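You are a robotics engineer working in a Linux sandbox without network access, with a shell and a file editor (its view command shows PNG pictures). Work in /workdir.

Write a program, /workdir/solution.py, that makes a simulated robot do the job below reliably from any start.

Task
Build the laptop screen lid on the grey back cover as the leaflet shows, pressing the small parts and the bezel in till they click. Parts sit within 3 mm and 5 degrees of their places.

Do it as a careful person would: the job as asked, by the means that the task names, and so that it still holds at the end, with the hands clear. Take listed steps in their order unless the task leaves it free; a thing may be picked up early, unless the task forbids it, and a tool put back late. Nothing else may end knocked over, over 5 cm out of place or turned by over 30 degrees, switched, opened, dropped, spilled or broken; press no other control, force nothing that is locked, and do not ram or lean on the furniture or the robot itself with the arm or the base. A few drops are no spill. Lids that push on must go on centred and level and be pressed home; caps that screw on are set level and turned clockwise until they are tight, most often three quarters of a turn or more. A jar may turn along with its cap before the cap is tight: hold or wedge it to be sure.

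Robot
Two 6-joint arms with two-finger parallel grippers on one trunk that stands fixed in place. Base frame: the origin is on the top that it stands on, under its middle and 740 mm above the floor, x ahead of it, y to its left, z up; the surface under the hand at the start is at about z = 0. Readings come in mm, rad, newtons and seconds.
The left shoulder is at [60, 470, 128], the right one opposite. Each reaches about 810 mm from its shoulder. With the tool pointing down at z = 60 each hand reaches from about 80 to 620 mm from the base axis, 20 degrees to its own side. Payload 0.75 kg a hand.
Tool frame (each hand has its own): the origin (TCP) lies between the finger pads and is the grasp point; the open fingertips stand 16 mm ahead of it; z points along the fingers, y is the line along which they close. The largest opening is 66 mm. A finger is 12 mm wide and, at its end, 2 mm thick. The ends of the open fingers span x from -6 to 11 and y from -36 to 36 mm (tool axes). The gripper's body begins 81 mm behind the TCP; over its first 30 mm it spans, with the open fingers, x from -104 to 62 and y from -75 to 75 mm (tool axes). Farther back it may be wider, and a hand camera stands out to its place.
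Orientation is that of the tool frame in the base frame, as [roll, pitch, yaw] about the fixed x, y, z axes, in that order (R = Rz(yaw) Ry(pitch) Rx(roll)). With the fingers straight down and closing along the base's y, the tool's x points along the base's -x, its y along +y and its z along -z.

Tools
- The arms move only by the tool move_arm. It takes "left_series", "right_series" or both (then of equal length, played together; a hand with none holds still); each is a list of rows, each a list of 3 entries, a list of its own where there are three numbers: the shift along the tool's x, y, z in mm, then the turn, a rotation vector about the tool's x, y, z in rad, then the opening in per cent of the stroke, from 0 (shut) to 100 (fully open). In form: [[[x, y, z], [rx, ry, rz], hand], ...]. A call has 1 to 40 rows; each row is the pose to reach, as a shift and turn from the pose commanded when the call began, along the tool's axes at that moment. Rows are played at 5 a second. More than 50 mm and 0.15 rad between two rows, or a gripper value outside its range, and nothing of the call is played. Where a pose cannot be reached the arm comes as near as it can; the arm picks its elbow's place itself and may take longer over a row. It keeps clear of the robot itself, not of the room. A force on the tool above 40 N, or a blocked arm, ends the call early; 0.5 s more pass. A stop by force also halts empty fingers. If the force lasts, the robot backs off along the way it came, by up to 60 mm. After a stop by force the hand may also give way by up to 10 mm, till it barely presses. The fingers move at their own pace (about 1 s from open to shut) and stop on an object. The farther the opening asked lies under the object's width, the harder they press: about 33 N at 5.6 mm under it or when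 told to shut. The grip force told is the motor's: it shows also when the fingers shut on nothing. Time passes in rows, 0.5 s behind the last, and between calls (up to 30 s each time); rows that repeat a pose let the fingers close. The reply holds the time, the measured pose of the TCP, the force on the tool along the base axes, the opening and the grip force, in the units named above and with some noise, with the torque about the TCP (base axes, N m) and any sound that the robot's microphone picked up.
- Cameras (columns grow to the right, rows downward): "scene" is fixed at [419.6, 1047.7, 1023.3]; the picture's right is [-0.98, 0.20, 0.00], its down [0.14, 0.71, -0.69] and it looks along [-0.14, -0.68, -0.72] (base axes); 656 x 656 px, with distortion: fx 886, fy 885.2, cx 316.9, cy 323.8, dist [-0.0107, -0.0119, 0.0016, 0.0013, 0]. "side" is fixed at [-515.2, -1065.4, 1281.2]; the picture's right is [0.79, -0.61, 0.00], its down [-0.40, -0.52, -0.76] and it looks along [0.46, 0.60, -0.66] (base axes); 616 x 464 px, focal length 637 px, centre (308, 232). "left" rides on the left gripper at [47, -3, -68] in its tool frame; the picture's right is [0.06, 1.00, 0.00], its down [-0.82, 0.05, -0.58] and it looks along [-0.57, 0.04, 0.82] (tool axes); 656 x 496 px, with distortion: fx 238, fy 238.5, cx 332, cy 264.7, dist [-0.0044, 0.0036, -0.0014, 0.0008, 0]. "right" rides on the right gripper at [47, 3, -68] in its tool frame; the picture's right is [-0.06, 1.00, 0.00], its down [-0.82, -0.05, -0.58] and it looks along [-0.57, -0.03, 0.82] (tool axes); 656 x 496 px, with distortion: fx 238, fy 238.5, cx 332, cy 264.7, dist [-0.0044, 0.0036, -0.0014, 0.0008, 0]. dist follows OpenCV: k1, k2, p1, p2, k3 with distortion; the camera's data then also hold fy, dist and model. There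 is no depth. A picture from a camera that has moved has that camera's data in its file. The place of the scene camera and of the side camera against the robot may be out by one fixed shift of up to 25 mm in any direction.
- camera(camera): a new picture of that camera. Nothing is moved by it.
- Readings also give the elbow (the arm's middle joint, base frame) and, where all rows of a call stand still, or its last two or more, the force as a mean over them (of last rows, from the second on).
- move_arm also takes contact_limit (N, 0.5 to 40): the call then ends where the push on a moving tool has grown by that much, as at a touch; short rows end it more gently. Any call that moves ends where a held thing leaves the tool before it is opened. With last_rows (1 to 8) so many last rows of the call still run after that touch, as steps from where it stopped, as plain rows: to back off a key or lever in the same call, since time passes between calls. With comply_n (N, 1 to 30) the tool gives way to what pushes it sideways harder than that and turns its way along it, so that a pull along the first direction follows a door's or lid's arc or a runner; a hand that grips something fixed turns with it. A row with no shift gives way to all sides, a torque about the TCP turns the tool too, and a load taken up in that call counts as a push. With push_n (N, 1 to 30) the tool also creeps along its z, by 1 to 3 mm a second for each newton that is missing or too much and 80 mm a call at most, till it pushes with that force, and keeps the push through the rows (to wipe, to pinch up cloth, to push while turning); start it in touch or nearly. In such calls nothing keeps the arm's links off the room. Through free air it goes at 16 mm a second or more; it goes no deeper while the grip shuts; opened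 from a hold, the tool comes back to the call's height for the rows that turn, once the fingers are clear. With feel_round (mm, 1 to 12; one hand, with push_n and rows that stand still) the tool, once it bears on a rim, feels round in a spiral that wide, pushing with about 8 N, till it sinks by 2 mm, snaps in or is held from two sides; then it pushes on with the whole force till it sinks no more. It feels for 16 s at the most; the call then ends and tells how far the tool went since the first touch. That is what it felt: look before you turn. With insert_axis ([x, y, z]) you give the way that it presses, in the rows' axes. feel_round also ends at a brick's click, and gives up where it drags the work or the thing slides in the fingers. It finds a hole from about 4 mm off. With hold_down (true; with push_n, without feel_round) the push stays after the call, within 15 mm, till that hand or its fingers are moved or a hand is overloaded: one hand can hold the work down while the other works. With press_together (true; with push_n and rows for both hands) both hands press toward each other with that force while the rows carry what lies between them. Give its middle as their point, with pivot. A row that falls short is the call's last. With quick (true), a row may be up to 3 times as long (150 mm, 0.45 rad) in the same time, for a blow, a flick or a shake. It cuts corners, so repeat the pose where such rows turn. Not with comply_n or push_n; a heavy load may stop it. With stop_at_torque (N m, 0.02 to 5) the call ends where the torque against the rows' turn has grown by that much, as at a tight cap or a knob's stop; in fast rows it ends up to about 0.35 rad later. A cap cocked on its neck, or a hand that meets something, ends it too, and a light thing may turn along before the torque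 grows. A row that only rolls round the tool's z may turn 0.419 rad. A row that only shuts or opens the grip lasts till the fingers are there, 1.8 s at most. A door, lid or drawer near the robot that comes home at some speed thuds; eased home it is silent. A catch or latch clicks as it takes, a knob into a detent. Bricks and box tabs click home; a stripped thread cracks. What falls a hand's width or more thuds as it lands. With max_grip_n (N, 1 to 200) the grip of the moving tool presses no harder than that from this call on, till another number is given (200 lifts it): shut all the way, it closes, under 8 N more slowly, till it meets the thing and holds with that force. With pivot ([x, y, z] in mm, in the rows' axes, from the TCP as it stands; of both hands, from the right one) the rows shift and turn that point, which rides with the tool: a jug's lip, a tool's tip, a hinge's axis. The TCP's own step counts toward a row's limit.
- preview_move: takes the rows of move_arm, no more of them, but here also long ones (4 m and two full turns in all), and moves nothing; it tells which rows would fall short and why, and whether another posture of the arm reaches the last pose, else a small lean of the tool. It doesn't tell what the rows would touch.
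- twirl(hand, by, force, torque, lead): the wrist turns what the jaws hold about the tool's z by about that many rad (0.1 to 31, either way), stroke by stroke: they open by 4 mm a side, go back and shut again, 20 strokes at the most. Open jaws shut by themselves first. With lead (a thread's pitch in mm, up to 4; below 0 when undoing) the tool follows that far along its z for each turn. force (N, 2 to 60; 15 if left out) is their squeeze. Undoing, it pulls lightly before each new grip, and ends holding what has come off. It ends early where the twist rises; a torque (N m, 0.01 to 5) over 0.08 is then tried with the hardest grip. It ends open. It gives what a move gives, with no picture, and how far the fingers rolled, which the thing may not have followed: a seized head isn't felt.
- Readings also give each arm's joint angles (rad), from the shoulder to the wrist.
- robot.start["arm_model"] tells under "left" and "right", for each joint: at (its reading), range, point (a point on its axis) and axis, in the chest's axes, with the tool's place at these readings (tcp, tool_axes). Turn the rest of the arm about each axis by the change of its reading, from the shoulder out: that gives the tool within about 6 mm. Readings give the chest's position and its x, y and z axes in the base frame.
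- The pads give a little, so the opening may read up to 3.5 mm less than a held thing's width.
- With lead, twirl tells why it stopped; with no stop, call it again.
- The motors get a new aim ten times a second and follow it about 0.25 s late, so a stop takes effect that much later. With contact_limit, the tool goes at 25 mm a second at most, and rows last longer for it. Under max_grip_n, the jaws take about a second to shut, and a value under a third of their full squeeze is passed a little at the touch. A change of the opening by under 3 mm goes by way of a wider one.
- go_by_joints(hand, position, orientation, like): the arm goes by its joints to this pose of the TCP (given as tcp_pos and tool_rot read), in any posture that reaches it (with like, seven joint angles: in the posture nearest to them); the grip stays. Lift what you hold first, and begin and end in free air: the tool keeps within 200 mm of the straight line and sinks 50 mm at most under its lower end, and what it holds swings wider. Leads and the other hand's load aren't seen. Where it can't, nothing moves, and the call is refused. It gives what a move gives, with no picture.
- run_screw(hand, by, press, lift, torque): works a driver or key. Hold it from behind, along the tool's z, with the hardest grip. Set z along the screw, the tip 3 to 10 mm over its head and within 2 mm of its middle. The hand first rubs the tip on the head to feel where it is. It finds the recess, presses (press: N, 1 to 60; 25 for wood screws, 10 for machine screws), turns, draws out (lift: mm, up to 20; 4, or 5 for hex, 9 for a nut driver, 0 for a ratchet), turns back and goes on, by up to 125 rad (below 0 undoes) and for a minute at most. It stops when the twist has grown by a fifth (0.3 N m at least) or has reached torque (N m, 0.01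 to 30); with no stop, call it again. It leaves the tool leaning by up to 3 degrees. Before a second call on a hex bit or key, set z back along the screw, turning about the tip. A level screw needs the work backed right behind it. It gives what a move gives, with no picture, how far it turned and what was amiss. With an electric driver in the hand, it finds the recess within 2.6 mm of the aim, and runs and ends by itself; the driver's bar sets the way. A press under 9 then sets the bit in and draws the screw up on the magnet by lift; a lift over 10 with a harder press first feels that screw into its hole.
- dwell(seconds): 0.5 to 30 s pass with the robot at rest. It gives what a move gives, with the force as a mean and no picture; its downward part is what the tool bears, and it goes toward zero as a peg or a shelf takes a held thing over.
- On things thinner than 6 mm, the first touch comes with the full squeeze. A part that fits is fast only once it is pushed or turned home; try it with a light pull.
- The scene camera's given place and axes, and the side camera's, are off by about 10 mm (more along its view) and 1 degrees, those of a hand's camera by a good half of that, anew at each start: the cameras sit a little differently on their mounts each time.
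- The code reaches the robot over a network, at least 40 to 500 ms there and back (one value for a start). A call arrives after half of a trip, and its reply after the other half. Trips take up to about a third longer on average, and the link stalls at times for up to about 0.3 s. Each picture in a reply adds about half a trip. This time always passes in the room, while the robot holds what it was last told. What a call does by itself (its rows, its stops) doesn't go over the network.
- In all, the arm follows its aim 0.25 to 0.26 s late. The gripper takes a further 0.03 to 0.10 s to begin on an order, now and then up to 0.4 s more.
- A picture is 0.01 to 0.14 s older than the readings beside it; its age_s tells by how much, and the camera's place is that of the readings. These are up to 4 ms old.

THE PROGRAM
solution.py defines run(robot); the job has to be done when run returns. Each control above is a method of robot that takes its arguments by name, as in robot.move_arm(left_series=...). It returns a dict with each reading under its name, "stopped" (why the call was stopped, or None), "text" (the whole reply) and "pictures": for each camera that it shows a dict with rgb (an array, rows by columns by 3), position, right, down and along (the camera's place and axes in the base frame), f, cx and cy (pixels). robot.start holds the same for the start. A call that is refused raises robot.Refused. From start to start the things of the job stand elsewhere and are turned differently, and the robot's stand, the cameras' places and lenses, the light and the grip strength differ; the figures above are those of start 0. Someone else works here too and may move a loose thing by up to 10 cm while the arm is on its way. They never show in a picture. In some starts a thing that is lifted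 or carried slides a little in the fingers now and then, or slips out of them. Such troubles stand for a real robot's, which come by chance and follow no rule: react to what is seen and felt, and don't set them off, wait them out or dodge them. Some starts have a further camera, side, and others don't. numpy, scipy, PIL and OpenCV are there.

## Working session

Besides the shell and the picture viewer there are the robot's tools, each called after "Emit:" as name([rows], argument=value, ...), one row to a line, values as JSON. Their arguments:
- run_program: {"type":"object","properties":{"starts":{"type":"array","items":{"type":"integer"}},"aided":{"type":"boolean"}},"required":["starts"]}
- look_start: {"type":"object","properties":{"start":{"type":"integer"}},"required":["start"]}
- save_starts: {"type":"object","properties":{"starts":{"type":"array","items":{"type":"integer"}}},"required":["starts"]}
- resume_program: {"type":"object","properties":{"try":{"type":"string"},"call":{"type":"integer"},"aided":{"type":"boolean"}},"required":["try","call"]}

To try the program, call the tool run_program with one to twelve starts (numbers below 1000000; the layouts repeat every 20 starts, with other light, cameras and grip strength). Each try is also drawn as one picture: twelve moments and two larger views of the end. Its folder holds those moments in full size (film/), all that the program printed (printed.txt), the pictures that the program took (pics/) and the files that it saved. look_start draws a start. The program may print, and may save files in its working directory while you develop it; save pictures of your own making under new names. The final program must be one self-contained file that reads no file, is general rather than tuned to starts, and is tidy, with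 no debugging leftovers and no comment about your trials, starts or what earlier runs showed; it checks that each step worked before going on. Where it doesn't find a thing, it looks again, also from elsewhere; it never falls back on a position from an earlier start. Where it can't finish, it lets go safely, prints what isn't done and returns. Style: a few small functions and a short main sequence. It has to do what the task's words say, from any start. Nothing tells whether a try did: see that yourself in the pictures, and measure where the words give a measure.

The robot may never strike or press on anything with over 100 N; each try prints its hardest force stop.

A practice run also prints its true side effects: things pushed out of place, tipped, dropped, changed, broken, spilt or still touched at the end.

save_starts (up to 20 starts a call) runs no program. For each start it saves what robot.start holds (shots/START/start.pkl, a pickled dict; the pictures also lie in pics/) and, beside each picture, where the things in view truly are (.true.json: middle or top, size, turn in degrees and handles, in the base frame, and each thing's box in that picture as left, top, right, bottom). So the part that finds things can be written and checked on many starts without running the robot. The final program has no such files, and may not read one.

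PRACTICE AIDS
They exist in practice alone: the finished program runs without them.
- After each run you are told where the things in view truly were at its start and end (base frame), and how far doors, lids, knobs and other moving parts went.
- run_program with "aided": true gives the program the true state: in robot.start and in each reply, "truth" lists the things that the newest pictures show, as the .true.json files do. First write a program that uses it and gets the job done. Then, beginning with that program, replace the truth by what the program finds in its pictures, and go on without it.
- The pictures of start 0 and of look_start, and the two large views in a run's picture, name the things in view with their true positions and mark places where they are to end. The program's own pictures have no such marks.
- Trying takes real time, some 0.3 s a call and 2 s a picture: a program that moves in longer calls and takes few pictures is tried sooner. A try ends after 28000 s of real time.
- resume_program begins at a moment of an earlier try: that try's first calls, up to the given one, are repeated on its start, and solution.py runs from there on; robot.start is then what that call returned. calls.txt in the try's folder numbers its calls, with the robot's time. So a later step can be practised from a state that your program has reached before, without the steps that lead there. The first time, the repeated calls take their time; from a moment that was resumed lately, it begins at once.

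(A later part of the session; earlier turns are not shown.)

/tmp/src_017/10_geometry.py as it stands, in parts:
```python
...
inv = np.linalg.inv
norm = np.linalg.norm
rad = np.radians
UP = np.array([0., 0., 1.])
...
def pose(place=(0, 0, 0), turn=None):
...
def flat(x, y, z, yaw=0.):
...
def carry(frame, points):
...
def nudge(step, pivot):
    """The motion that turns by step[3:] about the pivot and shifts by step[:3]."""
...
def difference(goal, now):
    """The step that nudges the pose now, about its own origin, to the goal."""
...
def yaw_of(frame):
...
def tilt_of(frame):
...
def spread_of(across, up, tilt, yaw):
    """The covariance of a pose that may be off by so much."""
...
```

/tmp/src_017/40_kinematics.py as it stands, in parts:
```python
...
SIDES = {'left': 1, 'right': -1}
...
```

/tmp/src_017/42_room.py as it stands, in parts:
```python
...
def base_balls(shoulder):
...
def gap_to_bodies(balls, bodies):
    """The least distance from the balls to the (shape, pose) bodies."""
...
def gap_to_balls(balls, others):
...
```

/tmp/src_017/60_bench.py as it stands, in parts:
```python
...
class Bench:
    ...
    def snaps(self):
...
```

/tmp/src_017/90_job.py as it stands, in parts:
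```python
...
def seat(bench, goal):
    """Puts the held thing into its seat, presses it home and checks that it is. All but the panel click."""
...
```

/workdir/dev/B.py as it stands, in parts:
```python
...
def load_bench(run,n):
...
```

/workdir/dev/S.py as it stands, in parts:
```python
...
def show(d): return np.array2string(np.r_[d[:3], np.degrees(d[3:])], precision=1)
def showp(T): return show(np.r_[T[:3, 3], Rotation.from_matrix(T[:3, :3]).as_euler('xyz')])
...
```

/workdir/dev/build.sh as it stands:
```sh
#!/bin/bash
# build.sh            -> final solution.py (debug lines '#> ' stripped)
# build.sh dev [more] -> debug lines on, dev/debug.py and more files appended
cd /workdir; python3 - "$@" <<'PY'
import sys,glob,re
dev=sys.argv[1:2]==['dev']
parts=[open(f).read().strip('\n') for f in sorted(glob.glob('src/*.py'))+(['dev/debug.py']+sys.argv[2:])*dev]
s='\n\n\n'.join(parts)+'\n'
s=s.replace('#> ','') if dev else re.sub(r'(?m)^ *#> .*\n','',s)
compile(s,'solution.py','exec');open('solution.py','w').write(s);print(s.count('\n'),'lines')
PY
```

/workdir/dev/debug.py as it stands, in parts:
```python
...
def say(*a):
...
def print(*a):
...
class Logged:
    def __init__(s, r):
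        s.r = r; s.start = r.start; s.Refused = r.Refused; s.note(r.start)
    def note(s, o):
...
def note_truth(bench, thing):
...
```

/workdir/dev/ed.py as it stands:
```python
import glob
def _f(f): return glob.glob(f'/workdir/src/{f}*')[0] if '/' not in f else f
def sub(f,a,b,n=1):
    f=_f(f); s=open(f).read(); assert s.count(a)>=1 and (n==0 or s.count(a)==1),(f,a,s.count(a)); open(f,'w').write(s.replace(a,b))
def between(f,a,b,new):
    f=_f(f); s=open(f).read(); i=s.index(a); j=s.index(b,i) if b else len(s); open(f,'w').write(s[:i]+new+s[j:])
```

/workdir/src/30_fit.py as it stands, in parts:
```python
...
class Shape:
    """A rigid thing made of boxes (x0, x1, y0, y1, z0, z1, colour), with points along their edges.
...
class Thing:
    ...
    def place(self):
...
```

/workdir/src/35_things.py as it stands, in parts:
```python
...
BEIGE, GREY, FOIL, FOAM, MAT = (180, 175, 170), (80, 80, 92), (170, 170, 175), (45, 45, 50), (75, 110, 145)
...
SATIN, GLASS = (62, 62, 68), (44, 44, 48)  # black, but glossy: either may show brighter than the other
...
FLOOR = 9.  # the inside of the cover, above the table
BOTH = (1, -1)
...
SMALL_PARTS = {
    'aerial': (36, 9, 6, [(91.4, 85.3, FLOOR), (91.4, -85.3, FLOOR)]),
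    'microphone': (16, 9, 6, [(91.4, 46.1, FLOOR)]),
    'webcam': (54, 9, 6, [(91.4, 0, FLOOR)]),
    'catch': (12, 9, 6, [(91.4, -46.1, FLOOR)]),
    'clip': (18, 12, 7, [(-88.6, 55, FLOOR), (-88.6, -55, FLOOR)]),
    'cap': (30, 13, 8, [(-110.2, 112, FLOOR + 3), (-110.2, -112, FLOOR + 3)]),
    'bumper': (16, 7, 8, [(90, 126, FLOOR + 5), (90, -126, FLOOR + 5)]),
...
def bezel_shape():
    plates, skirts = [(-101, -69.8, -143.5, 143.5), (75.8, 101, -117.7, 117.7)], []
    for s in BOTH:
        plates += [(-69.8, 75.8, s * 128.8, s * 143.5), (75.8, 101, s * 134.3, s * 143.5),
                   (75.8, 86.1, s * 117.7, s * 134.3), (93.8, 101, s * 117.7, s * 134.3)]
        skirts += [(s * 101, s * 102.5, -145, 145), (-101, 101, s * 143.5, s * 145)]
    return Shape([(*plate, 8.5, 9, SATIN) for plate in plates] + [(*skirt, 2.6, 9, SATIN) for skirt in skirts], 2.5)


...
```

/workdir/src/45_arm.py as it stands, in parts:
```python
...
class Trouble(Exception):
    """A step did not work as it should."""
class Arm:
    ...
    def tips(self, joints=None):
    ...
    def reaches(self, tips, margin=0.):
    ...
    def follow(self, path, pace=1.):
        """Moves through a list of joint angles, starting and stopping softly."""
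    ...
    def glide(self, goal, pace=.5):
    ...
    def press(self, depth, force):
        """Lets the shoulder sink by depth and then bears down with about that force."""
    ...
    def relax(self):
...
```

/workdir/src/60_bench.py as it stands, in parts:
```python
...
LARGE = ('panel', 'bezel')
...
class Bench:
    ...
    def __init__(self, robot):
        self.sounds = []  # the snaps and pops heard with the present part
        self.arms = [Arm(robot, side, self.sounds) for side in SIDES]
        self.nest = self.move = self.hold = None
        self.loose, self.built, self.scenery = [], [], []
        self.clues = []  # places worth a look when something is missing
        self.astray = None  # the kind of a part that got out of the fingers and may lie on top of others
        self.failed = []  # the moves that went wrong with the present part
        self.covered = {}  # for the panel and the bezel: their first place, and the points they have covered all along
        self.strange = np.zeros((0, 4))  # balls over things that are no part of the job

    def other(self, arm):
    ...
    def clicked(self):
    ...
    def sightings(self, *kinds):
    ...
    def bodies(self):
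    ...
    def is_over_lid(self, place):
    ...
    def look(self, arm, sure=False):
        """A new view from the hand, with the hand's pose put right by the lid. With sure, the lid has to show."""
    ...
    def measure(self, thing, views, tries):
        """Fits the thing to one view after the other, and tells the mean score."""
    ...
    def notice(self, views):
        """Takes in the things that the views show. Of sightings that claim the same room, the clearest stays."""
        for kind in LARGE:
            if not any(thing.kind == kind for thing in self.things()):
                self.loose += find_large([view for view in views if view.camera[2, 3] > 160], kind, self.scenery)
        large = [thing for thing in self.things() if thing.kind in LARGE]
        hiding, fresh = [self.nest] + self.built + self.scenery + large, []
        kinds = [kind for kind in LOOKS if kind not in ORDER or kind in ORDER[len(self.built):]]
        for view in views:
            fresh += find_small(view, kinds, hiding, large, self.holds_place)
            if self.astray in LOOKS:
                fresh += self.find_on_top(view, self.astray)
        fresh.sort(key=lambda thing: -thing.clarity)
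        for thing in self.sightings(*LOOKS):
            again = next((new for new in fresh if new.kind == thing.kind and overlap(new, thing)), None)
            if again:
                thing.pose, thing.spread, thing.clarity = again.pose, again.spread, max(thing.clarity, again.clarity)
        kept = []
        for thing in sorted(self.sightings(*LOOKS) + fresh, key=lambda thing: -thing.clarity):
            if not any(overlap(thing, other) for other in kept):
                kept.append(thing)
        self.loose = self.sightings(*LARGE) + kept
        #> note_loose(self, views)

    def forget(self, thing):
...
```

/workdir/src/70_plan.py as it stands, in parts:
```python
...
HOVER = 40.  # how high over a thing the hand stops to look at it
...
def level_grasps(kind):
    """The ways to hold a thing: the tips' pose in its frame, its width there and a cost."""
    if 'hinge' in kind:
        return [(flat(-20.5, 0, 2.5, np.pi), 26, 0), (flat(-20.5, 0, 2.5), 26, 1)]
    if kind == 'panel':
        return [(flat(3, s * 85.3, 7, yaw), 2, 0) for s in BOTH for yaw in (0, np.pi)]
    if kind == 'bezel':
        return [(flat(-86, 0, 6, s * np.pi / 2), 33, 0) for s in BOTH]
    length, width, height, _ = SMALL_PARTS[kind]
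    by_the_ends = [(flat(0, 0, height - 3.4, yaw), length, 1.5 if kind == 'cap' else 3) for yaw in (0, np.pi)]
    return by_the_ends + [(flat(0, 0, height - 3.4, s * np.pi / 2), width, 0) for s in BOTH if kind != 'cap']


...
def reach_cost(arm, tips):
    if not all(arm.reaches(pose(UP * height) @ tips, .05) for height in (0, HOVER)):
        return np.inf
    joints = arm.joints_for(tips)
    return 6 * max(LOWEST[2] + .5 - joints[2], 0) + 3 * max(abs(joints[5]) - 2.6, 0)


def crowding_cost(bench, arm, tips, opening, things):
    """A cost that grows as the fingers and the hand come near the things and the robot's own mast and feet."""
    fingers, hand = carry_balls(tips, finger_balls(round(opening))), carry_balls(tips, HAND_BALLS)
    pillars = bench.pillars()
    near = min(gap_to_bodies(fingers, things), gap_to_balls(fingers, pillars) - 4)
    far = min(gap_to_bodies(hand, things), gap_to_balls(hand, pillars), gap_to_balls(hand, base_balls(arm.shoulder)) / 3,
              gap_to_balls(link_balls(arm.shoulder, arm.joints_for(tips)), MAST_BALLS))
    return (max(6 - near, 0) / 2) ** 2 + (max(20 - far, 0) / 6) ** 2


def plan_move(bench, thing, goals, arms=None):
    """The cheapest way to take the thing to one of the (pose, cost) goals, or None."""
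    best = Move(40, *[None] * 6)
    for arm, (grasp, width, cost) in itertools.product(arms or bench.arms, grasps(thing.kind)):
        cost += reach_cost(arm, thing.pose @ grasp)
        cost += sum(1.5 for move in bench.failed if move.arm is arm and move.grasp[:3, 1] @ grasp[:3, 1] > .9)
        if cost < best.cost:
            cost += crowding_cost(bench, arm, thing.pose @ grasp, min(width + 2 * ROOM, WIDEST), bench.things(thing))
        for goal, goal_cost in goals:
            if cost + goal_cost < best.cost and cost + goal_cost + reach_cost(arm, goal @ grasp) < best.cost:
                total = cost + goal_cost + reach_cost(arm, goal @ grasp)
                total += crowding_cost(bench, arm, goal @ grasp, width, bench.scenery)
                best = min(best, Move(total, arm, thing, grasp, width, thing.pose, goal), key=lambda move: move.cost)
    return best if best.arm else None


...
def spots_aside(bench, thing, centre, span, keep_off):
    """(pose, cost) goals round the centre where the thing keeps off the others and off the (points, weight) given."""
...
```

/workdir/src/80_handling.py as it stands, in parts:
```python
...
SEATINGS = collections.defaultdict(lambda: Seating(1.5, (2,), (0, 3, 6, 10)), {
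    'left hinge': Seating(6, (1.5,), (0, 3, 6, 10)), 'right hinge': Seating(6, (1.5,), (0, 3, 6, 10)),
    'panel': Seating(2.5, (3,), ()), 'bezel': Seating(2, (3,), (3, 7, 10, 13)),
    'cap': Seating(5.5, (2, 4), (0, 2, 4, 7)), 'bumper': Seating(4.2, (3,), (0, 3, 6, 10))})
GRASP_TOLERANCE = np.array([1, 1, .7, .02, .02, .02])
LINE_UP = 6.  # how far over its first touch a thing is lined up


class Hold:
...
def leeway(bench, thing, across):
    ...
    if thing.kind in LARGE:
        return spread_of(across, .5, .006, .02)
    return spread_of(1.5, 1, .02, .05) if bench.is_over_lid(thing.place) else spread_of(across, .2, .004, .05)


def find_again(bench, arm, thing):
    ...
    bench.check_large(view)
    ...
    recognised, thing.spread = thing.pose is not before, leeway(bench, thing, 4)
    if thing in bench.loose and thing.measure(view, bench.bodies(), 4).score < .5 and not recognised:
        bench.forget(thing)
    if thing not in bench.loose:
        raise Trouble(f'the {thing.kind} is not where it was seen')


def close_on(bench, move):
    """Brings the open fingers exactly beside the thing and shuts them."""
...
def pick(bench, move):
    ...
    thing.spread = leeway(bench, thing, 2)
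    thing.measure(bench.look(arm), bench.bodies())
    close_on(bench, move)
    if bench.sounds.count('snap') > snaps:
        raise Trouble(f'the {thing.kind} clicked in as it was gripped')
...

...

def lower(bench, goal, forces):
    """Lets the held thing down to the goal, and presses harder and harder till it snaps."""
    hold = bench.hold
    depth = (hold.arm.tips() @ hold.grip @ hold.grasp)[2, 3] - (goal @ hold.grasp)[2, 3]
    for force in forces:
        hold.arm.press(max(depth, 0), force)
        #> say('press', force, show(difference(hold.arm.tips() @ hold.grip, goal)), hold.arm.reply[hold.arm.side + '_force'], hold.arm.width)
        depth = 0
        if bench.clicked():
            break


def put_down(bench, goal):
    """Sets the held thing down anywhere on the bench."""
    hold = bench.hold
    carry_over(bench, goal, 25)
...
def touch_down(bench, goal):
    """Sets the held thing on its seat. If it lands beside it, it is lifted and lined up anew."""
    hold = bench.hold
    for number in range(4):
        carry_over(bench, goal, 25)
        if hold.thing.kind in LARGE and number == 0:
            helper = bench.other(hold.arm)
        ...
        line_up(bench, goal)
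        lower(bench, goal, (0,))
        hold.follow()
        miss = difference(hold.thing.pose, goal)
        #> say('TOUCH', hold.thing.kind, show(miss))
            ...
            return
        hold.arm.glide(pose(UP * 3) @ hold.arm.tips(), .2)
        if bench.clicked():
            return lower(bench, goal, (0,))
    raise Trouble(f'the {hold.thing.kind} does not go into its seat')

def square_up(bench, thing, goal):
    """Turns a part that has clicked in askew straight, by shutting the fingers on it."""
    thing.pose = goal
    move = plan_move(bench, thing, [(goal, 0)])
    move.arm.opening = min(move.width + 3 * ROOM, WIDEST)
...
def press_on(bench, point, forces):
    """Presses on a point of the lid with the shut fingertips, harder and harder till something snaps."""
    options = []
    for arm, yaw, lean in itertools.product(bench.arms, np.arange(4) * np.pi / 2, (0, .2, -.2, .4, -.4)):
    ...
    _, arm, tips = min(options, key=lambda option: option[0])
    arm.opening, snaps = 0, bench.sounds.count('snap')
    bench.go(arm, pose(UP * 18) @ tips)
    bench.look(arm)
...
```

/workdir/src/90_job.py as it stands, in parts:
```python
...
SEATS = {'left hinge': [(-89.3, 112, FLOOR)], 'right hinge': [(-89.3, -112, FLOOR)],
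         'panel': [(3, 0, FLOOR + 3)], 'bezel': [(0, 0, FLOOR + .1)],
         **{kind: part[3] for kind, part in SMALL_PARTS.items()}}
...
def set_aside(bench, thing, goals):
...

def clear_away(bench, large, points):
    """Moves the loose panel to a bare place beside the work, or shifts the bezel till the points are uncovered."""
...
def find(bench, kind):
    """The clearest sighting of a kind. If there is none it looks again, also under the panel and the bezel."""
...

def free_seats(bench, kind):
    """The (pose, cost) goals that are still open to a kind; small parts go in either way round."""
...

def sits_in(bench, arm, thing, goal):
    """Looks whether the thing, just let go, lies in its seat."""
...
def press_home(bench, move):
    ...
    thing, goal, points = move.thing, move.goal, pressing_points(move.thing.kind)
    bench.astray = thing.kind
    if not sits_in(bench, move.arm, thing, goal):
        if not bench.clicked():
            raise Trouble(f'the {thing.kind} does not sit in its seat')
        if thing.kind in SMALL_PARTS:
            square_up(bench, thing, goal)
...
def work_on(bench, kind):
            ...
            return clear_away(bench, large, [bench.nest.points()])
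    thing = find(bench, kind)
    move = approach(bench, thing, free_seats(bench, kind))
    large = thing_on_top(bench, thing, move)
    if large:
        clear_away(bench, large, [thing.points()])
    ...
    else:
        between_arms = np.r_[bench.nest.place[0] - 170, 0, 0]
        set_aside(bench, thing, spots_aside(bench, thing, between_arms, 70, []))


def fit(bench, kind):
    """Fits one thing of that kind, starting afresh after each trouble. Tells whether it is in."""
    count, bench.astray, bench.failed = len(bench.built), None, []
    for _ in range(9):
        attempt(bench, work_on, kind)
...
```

View /workdir/view/v.png

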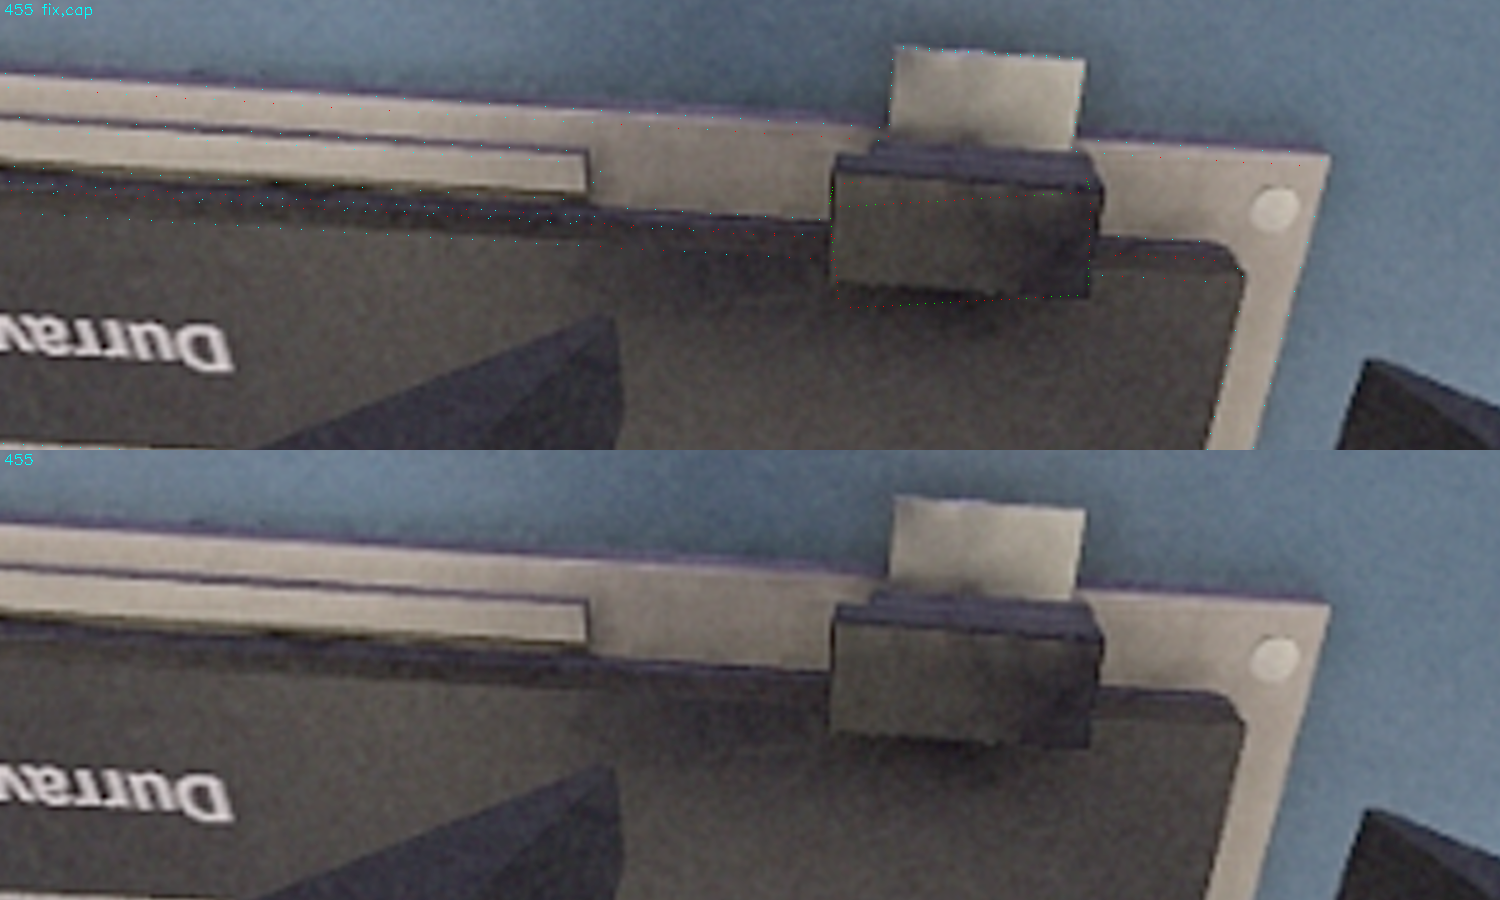

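```bash
cd /workdir && grep -E "^\[(485|543) .*loose" runs/019_start63/out.txt | cut -c1-150; python3 - <<'E'
import sys; sys.path.insert(0,'dev')
from ed import *
sub('35',"[(-110.2, 112, FLOOR + 3), (-110.2, -112, FLOOR + 3)]","[(-110.7, 112, FLOOR + 3), (-110.7, -112, FLOOR + 3)]")
sub('35',"""    return Shape([(*plate, 8.5, 9, SATIN) for plate in plates] + [(*skirt, 2.6, 9, SATIN) for skirt in skirts], 2.5)
""","""    pockets = [(86.1, 93.8, s * 117.7, s * 134.3, 5.5, 6, GREY) for s in BOTH]
    return Shape([(*plate, 8.5, 9, SATIN) for plate in plates] + [(*skirt, 2.6, 9, SATIN) for skirt in skirts], 2.5,
                 rounded=pockets)
""")
# bench
sub('60',"""        self.covered = {}""","""        self.misfits = 0  # how often the present part was let go in its seat to no avail
        self.covered = {}""")
sub('60',"""            if again:
                thing.pose, thing.spread, thing.clarity = again.pose, again.spread, max(thing.clarity, again.clarity)
""","""            if again:
                thing.clarity = max(thing.clarity, again.clarity)
            if again and not self.is_over_lid(thing.place):  # on the lid, a first sighting tells little of the height
                half_turn = np.pi * (thing.kind in SMALL_PARTS and again.pose[:3, 0] @ thing.pose[:3, 0] < 0)
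                thing.pose, thing.spread = again.pose @ flat(0, 0, 0, half_turn), again.spread
""")
# plan
sub('70',"""    by_the_ends = [(flat(0, 0, height - 3.4, yaw), length, 1.5 if kind == 'cap' else 3) for yaw in (0, np.pi)]
    return by_the_ends + [(flat(0, 0, height - 3.4, s * np.pi / 2), width, 0) for s in BOTH if kind != 'cap']
""","""    height -= 4.2 if kind == 'bumper' else 3.4
    by_the_ends = [(flat(0, 0, height, yaw), length, 1.5 if kind == 'cap' else 3) for yaw in (0, np.pi)]
    return by_the_ends + [(flat(0, 0, height, s * np.pi / 2), width, 0) for s in BOTH if kind != 'cap']
""")
sub('70',"""    if not all(arm.reaches(pose(UP * height) @ tips, .05) for height in (0, HOVER)):""",
"""    if tilt_of(tips) > rad(45) or not all(arm.reaches(pose(UP * height) @ tips, .05) for height in (0, HOVER)):""")
sub('70','''def crowding_cost(bench, arm, tips, opening, things):
    """A cost that grows as the fingers and the hand come near the things and the robot's own mast and feet."""
''','''def crowding_cost(bench, arm, tips, opening, things):
    """A cost that grows as the fingers come near these things or the robot's mast and feet, or the hand near anything."""
''')
sub('70',"""    far = min(gap_to_bodies(hand, things), gap_to_balls(hand, pillars), gap_to_balls(hand, base_balls(arm.shoulder)) / 3,
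""","""    far = min(gap_to_bodies(hand, set(things + bench.built)), gap_to_balls(hand, pillars),
              gap_to_balls(hand, base_balls(arm.shoulder)) / 3,
""")
sub('70','''    """A cost that grows as the fingers come near these things or the robot's mast and feet, or the hand near anything."""
''','''    """A cost that grows as the fingers and the hand come near the things and the robot's own mast and feet."""
''')
sub('70',"""        cost += sum(1.5 for move in bench.failed if move.arm is arm and move.grasp[:3, 1] @ grasp[:3, 1] > .9)
""","""        for move in bench.failed:
            likeness = move.grasp[:3, 1] @ grasp[:3, 1]
            cost += 1.5 * (move.arm is arm and likeness > .9) + 1.2 * (abs(likeness) > .9 and thing.kind in SMALL_PARTS)
""")
# handling
sub('80',"""LINE_UP = 6.  # how far over its first touch a thing is lined up
""","""LINE_UP = 6.  # how far over its first touch a thing is lined up
PROUD = 3.  # a thing that stays so far over its seat rests on something else
""")
sub('80',"""    if thing in bench.loose and thing.measure(view, bench.bodies(), 4).score < .5 and not recognised:
        bench.forget(thing)
""","""    least = .3 if thing.kind in SMALL_PARTS and bench.is_over_lid(thing.place) else .5
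    if thing in bench.loose and thing.measure(view, bench.bodies(), 6).score < least and not recognised:
        bench.forget(thing)
""")
sub('80',"""    return spread_of(1.5, 1, .02, .05) if bench.is_over_lid(thing.place) else spread_of(across, .2, .004, .05)
""","""    return spread_of(across * .6, .7, .02, .05) if bench.is_over_lid(thing.place) else spread_of(across, .2, .004, .05)
""")
sub('80',"""    thing.measure(bench.look(arm), bench.bodies())
    close_on(bench, move)
""","""    if thing.measure(bench.look(arm), bench.bodies(), 3).score < .25:
        bench.forget(thing)
        raise Trouble(f'the {thing.kind} is no longer between the fingers')
    close_on(bench, move)
""")
between('80',"def lower(bench","def put_down",'''def lower(bench, goal, forces):
    """Lets the held thing down, and presses harder and harder till it snaps. Tells by how much it misses the goal."""
    hold = bench.hold
    depth = (hold.arm.tips() @ hold.grip @ hold.grasp)[2, 3] - (goal @ hold.grasp)[2, 3]
    for force in forces:
        hold.arm.press(max(depth, 0), force)
        #> say('press', force, show(difference(hold.arm.tips() @ hold.grip, goal)), hold.arm.reply[hold.arm.side + '_force'], hold.arm.width)
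        depth = 0
        if bench.clicked():
            break
    hold.follow()
    return difference(hold.thing.pose, goal)


''')
between('80',"        lower(bench, goal, (0,))\n        hold.follow()","        hold.arm.glide(pose(UP * 3) @ hold.arm.tips(), .2)","""        miss = lower(bench, goal, (0,))
        #> say('TOUCH', kind, show(miss))
        centred = abs(miss[:2]).max() < (1.2 if kind in SMALL_PARTS else 1.6) + .2 * number
        if centred and not bench.clicked():
            miss = lower(bench, goal, SEATINGS[kind].forces)
        if bench.clicked() or (centred and miss[2] < 1.5 * PROUD + number):
            return
""")
sub('80','''    """Sets the held thing on its seat. If it lands beside it, it is lifted and lined up anew."""
    hold = bench.hold
''','''    """Sets the held thing in its seat. If it lands beside it or stays high, it is lifted and lined up anew."""
    hold, kind = bench.hold, bench.hold.thing.kind
''')
sub('80',"if hold.thing.kind in LARGE and number == 0:","if kind in LARGE and number == 0:")
sub('80',"""            return lower(bench, goal, (0,))
    raise Trouble(f'the {hold.thing.kind} does not go into its seat')""","""            lower(bench, goal, (0,))
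            return
    raise Trouble(f'the {kind} does not go into its seat')""")
sub('80','''    """Presses on a point of the lid with the shut fingertips, harder and harder till something snaps."""
''','''    """Presses on a point of a part with the shut fingertips, harder and harder till it is down and has clicked.

    Tells how far over the point the tips stayed. A loose part that does not go down at a light push is not forced.
    """
''')
sub('80',"    arm.opening, snaps = 0, bench.sounds.count('snap')\n","    arm.opening = 0\n")
sub('80',"""        depth = 0
        if bench.sounds.count('snap') > snaps:
            break
    arm.relax()
    arm.glide(pose(UP * 28) @ arm.tips())
""","""        depth, height = 0, arm.tips()[2, 3] - tips[2, 3]
        if height < PROUD if bench.clicked() else height > PROUD and force > forces[0]:
            break
    arm.relax()
    arm.glide(pose(UP * 28) @ arm.tips())
    return height
""")
# job
between('90',"def free_seats(","def sits_in",'''def free_seats(bench, thing):
    """The (pose, cost) goals that are still open to a thing; small parts go in either way round."""
    def taken(seat, things):
        return any(other is not thing and other.kind == thing.kind and norm(other.place - seat[:3, 3]) < 25 for other in things)

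    seats = [bench.nest.pose @ pose(seat) for seat in SEATS[thing.kind]]
    return [(seat @ flat(0, 0, 0, yaw), 20 * taken(seat, bench.loose)) for seat in seats if not taken(seat, bench.built)
            for yaw in ((0, np.pi) if thing.kind in SMALL_PARTS else (0,))]


''')
sub('90',"free_seats(bench, kind))","free_seats(bench, thing))")
between('90',"    bench.astray = thing.kind\n    if not sits_in","    thing.pose = goal\n    bench.loose","""    bench.astray, bench.misfits = thing.kind, bench.misfits + 1
    height = thing.place[2] - goal[2, 3]
    if not sits_in(bench, move.arm, thing, goal):
        if not bench.clicked():
            raise Trouble(f'the {thing.kind} does not sit in its seat')
        if thing.kind in SMALL_PARTS:
            square_up(bench, thing, goal)
    for point in points:
        if bench.clicked() and height < PROUD:
            break
        height = press_on(bench, carry(goal, point), SEATINGS[thing.kind].pokes)
        #> note_truth(bench, thing)
        if height > PROUD:
            thing.pose = pose(UP * height) @ goal
            bench.sounds.clear()
            raise Trouble(f'the {thing.kind} stands proud of its seat')
    if points and 'snap' not in bench.sounds:
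        raise Trouble(f'the {thing.kind} did not click')
""")
sub('90',"""    if not bench.clicked():
        lower(bench, move.goal, SEATINGS[move.thing.kind].forces)
""","")
sub('90',"""def clear_away(bench, large""",'''def spots_between_arms(bench, thing):
    return spots_aside(bench, thing, np.r_[bench.nest.place[0] - 170, 0, 0], 70, [])


def roll_over(bench, bumper):
    """Tips a bumper on to its next long side, or takes it to where that can be done. Its sides all look alike."""
    spots, middle = spots_between_arms(bench, bumper), 4 * UP
    tipping = nudge(np.array([0, 0, .7, 0, rad(68), 0]), middle)
    set_aside(bench, bumper, [(spot @ tipping, cost) for spot, cost in spots] + [(spot, cost + 15) for spot, cost in spots])
    if tilt_of(bumper.pose) > rad(45):
        bench.misfits, bench.failed = 1, []
    bumper.pose = flat(*carry(bumper.pose, middle)[:2], 0, yaw_of(bumper.pose))


def clear_away(bench, large''')
sub('90',"""    thing = find(bench, kind)
""","""    thing = find(bench, kind)
    if kind == 'bumper' and bench.misfits > 1:  # it may have toppled
        return roll_over(bench, thing)
""")
sub('90',"""        between_arms = np.r_[bench.nest.place[0] - 170, 0, 0]
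        set_aside(bench, thing, spots_aside(bench, thing, between_arms, 70, []))
""","""        set_aside(bench, thing, spots_between_arms(bench, thing))
""")
sub('90',"""    count, bench.astray, bench.failed = len(bench.built), None, []
    for _ in range(9):""","""    count, bench.astray, bench.failed, bench.misfits = len(bench.built), None, [], 0
    for _ in range(15):""")
E
./dev/build.sh dev; cat dev/ck.py; grep -n "=====" runs/018_start4/out.txt | tail -2; sed -n 630,636p runs/018_start4/calls.txt
```

```text
[485 1004s] loose [485] bumper 12,215 3.8~0; bumper -214,-66 3.4~2; cap -110,112 2.2~1; cap -175,1 2.1~1; long bar 50,497 1.0; short bar 100,345 2.1; 
[543 1111s] loose [543] bumper 13,214 3.8~1; bumper -214,-66 3.4~2; cap -110,112 2.2~1; cap -175,1 2.1~1; long bar 50,497 1.0; short bar 100,345 2.1; 
1953 lines
"ck.py RUN n_built [RUN n_built ...] -> dev/ck_out.py (append with build.sh dev dev/ck_out.py); prints call numbers for resume_program"
import sys,pickle,base64,zlib
out=[]
for run,n in zip(sys.argv[1::2],sys.argv[2::2]):
    f=open(f'/workdir/runs/{run}/check.pkl','rb');L=[]
    while True:
        try: L.append(pickle.load(f))
        except EOFError: break
    c=[c for c in L if len(c['built'])==int(n)][0];out.append(c);print(run,n,'call',c['call'],'t',c['t'])
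open('/workdir/dev/ck_out.py','w').write('CHECK = %r\n'%base64.b64encode(zlib.compress(pickle.dumps(out))))
732:[597 1092s] ===== bumper
777:[634 1158s] ===== bumper
630 1152.1 s camera
631 1153.4 s move_arm
632 1155.4 s move_arm
633 1156.4 s move_arm
634 1158.3 s move_arm
635 1162.0 s move_arm
636 1165.0 s move_arm
```

```bash
cd /workdir && python3 dev/ck.py 018_start4 14 019_start63 11 019_start68 14 && ./dev/build.sh dev dev/ck_out.py; cat > /tmp/t.py <<'E'
import sys; sys.path.insert(0,'/workdir/dev')
from B import *
for run in ('018_start4','019_start68','019_start63','019_start76'):
    b=load_bench(run,14);t=b.sightings('bumper')[0]
    for yaw in (0,np.pi):
      t.pose=b.nest.pose@flat(90,126,18,yaw)
      for k in range(2):
        t0=time.time();spots=spots_between_arms(b,t);tip=nudge(np.array([0,0,.7,0,rad(68),0]),4*UP)
        m=plan_move(b,t,[(s@tip,c) for s,c in spots]+[(s,c+15) for s,c in spots])
        print(run,m.arm.side,round(m.cost,1),showp(m.grasp),showp(inv(b.nest.pose)@m.goal),round(time.time()-t0,1))
        t.pose=flat(*m.goal[:2,3],0,yaw_of(m.goal))
E
python3 /tmp/t.py
```

```text
018_start4 14 call 634 t 1158.3
019_start63 11 call 429 t 899.7
019_start68 14 call 449 t 980.5
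1956 lines
018_start4 left 7.4 [  1.6  -0.    5.8   0.   30.  180. ] [-168.7    5.1    3.2   -0.    68.   120. ] 0.7
018_start4 left 6.3 [  1.6  -0.    5.8   0.   30.  180. ] [-160.6   -2.3    3.2   -0.    68.   120. ] 0.9
018_start4 left 9.5 [  1.6   0.    5.8   0.  -30.    0. ] [-168.7    5.1    3.2   -0.    68.   120. ] 0.5
018_start4 left 6.3 [  1.6  -0.    5.8   0.   30.  180. ] [-160.6   -2.3    3.2   -0.    68.   120. ] 0.9
019_start68 left 7.1 [  1.6  -0.    5.8   0.   30.  180. ] [-169.9  -10.4    3.2    0.    68.    90. ] 0.6
019_start68 right 5.3 [  1.6  -0.    5.8   0.   30.  180. ] [-158.9   -8.4    3.2    0.    68.   150. ] 0.8
019_start68 left 16.3 [ 0.   0.   3.8  0.   0.  90. ] [-169.9   -6.7    0.     0.     0.   180. ] 0.5
019_start68 left 5.1 [  1.6  -0.    5.8   0.   30.  180. ] [-158.9   -8.4    3.2    0.    68.   150. ] 0.7
019_start63 left 7.6 [  1.6  -0.    5.8   0.   30.  180. ] [-168.   112.3    3.2    0.    68.    60. ] 0.6
019_start63 left 5.5 [  1.6  -0.    5.8   0.   30.  180. ] [-168.   112.3    3.2    0.    68.    60. ] 0.7
019_start63 left 17.2 [ -0.    0.5   4.5   0.   10.  -90. ] [-166.4  107.7    0.     0.     0.   150. ] 0.5
019_start63 right 5.4 [  1.6  -0.    5.8   0.   30.  180. ] [-163.5   98.1    3.2    0.    68.   150. ] 1.0
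019_start76 left 7.9 [  2.   -0.    6.3   0.   38.  180. ] [-173.7  -47.8    3.2    0.    68.     0. ] 0.8
019_start76 left 15.0 [  0.    0.    3.8   0.    0.  -90. ] [-170.   -47.8    0.     0.     0.     0. ] 0.5
019_start76 left 13.4 [  1.6   0.    5.8   0.  -30.    0. ] [-173.2  -49.7    3.2    0.    68.    30. ] 0.6
019_start76 left 15.0 [  0.    0.    3.8   0.    0.  -90. ] [-170.   -47.8    0.     0.     0.    30. ] 0.6
```

```bash
cd /workdir && python3 - <<'E'
import sys; sys.path.insert(0,'dev')
from ed import *
sub('90','''def spots_between_arms(bench, thing):
    return spots_aside(bench, thing, np.r_[bench.nest.place[0] - 170, 0, 0], 70, [])


''','')
sub('90',"""        set_aside(bench, thing, spots_between_arms(bench, thing))
""","""        between_arms = np.r_[bench.nest.place[0] - 170, 0, 0]
        set_aside(bench, thing, spots_aside(bench, thing, between_arms, 70, []))
""")
sub('90',"""    spots, middle = spots_between_arms(bench, bumper), 4 * UP
""","""    spots = [spot for s in BOTH for spot in spots_aside(bench, bumper, bench.nest.place + [-100, s * 220, 0], 50, [])]
    middle = 4 * UP
""")
E
sed -i 's/spots=spots_between_arms(b,t)/spots=[spot for s in BOTH for spot in spots_aside(b, t, b.nest.place + [-100, s * 220, 0], 50, [])]/' /tmp/t.py; python3 /tmp/t.py; ./dev/build.sh dev dev/ck_out.py
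```

```text
018_start4 left 6.7 [  1.6  -0.    5.8   0.   30.  180. ] [-113.2  215.4    3.2   -0.    68.    -0. ] 0.7
018_start4 left 5.0 [  1.6  -0.    5.8   0.   30.  180. ] [-113.2  215.4    3.2   -0.    68.    -0. ] 0.7
018_start4 left 9.1 [  1.6   0.    5.8   0.  -30.    0. ] [-105.8  215.4    3.2    0.    68.   180. ] 0.7
018_start4 left 4.9 [  1.6  -0.    5.8   0.   30.  180. ] [-105.8  215.4    3.2    0.    68.   180. ] 0.8
019_start68 left 6.8 [  1.6  -0.    5.8   0.   30.  180. ] [-107.5  216.1    3.2    0.    68.    30. ] 0.6
019_start68 left 4.9 [  1.6  -0.    5.8   0.   30.  180. ] [-107.5  216.1    3.2    0.    68.    30. ] 0.7
019_start68 left 16.3 [ 0.   0.   3.8  0.   0.  90. ] [-104.3  218.     0.     0.     0.   180. ] 0.8
019_start68 left 4.9 [  1.6  -0.    5.8   0.   30.  180. ] [-100.6  218.     3.2    0.    68.   180. ] 0.8
019_start63 left 6.6 [  1.6  -0.    5.8   0.   30.  180. ] [-96.2 223.3   3.2   0.   68.    0. ] 0.7
019_start63 left 4.9 [  1.6  -0.    5.8   0.   30.  180. ] [-96.2 223.3   3.2   0.   68.    0. ] 0.8
019_start63 left 17.0 [ -0.    0.5   4.5   0.   10.  -90. ] [-92.5 223.3   0.    0.    0.  180. ] 0.8
019_start63 left 4.9 [  1.6  -0.    5.8   0.   30.  180. ] [-88.8 223.3   3.2   0.   68.  180. ] 0.8
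019_start76 left 6.8 [  1.6  -0.    5.8   0.   30.  180. ] [-103.3  218.1    3.2    0.    68.    30. ] 0.7
019_start76 left 4.9 [  1.6  -0.    5.8   0.   30.  180. ] [-103.3  218.1    3.2    0.    68.    30. ] 0.7
019_start76 left 8.6 [  1.6   0.    5.8   0.  -30.    0. ] [-96.4 220.    3.2   0.   68.  180. ] 0.8
019_start76 left 4.9 [  1.6  -0.    5.8   0.   30.  180. ] [-96.4 220.    3.2   0.   68.  180. ] 0.9
1954 lines
```

Emit:
resume_program(try="018_start4", call=634, aided=true)

```text
start 4: the program crashed; ended at 1158 s after 0 calls; force stops 0; side effects: none; picture: runs/020_start4/film.png
truly, at the start (base frame, mm): new display panel middle [290.0, 145.0, 25.0], turned -21.0 degrees; left lid hinge middle [468.0, 101.0, 5.0], turned -180.0 degrees; hinge cap middle [164.0, -45.0, 4.0], turned 70.0 degrees; copper aerial middle [390.0, 225.0, 3.0], turned -54.0 degrees; white wire clip middle [109.0, -111.0, 3.0], turned 18.0 degrees; right lid hinge middle [468.0, -100.0, 5.0], turned 0.0 degrees; hinge cap middle [103.0, 58.0, 4.0], turned -81.0 degrees; copper aerial middle [238.0, -237.0, 3.0], turned 16.0 degrees; white wire clip middle [462.0, -329.0, 3.0], turned -81.0 degrees; green webcam board middle [89.0, 198.0, 3.0], turned -107.0 degrees; pink microphone middle [156.0, -237.0, 3.0], turned -96.0 degrees; gold lid catch middle [361.0, -345.0, 3.0], turned 25.0 degrees; new black bezel middle [328.0, -365.0, 17.0], turned 0.0 degrees; red bumper middle [487.0, 235.0, 4.0], turned 23.0 degrees; red bumper middle [320.0, -247.0, 4.0], turned 121.0 degrees; grey back cover middle [313.0, 0.0, 11.0], turned -90.0 degrees
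truly, at the end (base frame, mm): new display panel middle [317.0, 0.0, 23.0], turned -90.0 degrees; left lid hinge middle [259.0, 116.0, 14.0], turned -90.0 degrees; hinge cap middle [203.0, -112.0, 16.0], turned -90.0 degrees; copper aerial middle [404.0, 85.0, 12.0], turned -90.0 degrees; white wire clip middle [224.0, -55.0, 12.0], turned -90.0 degrees; right lid hinge middle [259.0, -116.0, 14.0], turned -90.0 degrees; hinge cap middle [203.0, 112.0, 16.0], turned -90.0 degrees; copper aerial middle [405.0, -85.0, 12.0], turned -90.0 degrees; white wire clip middle [224.0, 55.0, 12.0], turned -90.0 degrees; green webcam board middle [404.0, 0.0, 12.0], turned 90.0 degrees; pink microphone middle [404.0, 46.0, 12.0], turned 90.0 degrees; gold lid catch middle [404.0, -46.0, 12.0], turned -90.0 degrees; new black bezel middle [313.0, 0.0, 14.0], turned -90.0 degrees; red bumper middle [450.0, 322.0, 4.0], turned 69.0 degrees; red bumper middle [403.0, -126.0, 18.0], turned 90.0 degrees; grey back cover middle [313.0, 0.0, 11.0], turned -90.0 degrees
Traceback (most recent call last):
  File "solution.py", line 1848, in run
    bench = Bench(robot)
  File "solution.py", line 985, in __init__
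    self.arms = [Arm(robot, side, self.sounds) for side in SIDES]
                 ~~~^^^^^^^^^^^^^^^^^^^^^^^^^^
  File "solution.py", line 631, in __init__
    picture = robot.start['pictures'][side]
              ~~~~~~~~~~~~~~~~~~~~~~~^^^^^^
KeyError: 'left'
```

```bash
cd /workdir && python3 - <<'E'
import sys; sys.path.insert(0,'dev')
from ed import *
sub('/workdir/dev/debug.py',"s.r = r; s.start = r.start; s.Refused = r.Refused; s.note(r.start)","""s.r = r; s.start = dict(r.start); s.Refused = r.Refused; s.note(r.start)
        if r.start['t'] > 1: s.start['pictures'] = {k: dict(right=[1, 0, 0], down=[0, 1, 0], along=[0, 0, 1], position=[0, 0, 0]) for k in SIDES}""")
E
./dev/build.sh dev dev/ck_out.py
```

```text
1955 lines
```

Emit:
resume_program(try="018_start4", call=634, aided=true)

```text
start 4: the program ran to its end; ended at 1630 s after 305 calls; force stops 0; side effects: none; picture: runs/021_start4/film.png
truly, at the start (base frame, mm): new display panel middle [290.0, 145.0, 25.0], turned -21.0 degrees; left lid hinge middle [468.0, 101.0, 5.0], turned -180.0 degrees; hinge cap middle [164.0, -45.0, 4.0], turned 70.0 degrees; copper aerial middle [390.0, 225.0, 3.0], turned -54.0 degrees; white wire clip middle [109.0, -111.0, 3.0], turned 18.0 degrees; right lid hinge middle [468.0, -100.0, 5.0], turned 0.0 degrees; hinge cap middle [103.0, 58.0, 4.0], turned -81.0 degrees; copper aerial middle [238.0, -237.0, 3.0], turned 16.0 degrees; white wire clip middle [462.0, -329.0, 3.0], turned -81.0 degrees; green webcam board middle [89.0, 198.0, 3.0], turned -107.0 degrees; pink microphone middle [156.0, -237.0, 3.0], turned -96.0 degrees; gold lid catch middle [361.0, -345.0, 3.0], turned 25.0 degrees; new black bezel middle [328.0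, -365.0, 17.0], turned 0.0 degrees; red bumper middle [487.0, 235.0, 4.0], turned 23.0 degrees; red bumper middle [320.0, -247.0, 4.0], turned 121.0 degrees; grey back cover middle [313.0, 0.0, 11.0], turned -90.0 degrees
truly, at the end (base frame, mm): new display panel middle [317.0, 0.0, 23.0], turned -90.0 degrees; hinge cap middle [203.0, -111.0, 16.0], turned -90.0 degrees; right lid hinge middle [259.0, -115.0, 14.0], turned -90.0 degrees; hinge cap middle [203.0, 113.0, 16.0], turned -90.0 degrees; new black bezel middle [313.0, 1.0, 14.0], turned -90.0 degrees; red bumper middle [404.0, 126.0, 18.0], turned -90.0 degrees; red bumper middle [403.0, -126.0, 18.0], turned 90.0 degrees; thumb nut middle [338.0, 732.0, 63.0], turned -90.0 degrees; red brace middle [338.0, 800.0, 52.0], turned -90.0 degrees; drive caddy middle [338.0, 800.0, 43.0], turned -90.0 degrees; blue air duct middle [360.0, 800.0, 27.0], turned -90.0 degrees; open computer case middle [338.0, 800.0, 32.0], turned -90.0 degrees; thumb nut middle [338.0, 868.0, 63.0], turned -90.0 degrees
the bumper stands proud of its seat
the bumper stands proud of its seat
the bumper did not click
the fingers did not get down beside the bumper
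the fingers did not get down beside the bumper
the bumper did not click
the fingers did not get down beside the bumper
the fingers did not get down beside the bumper
```

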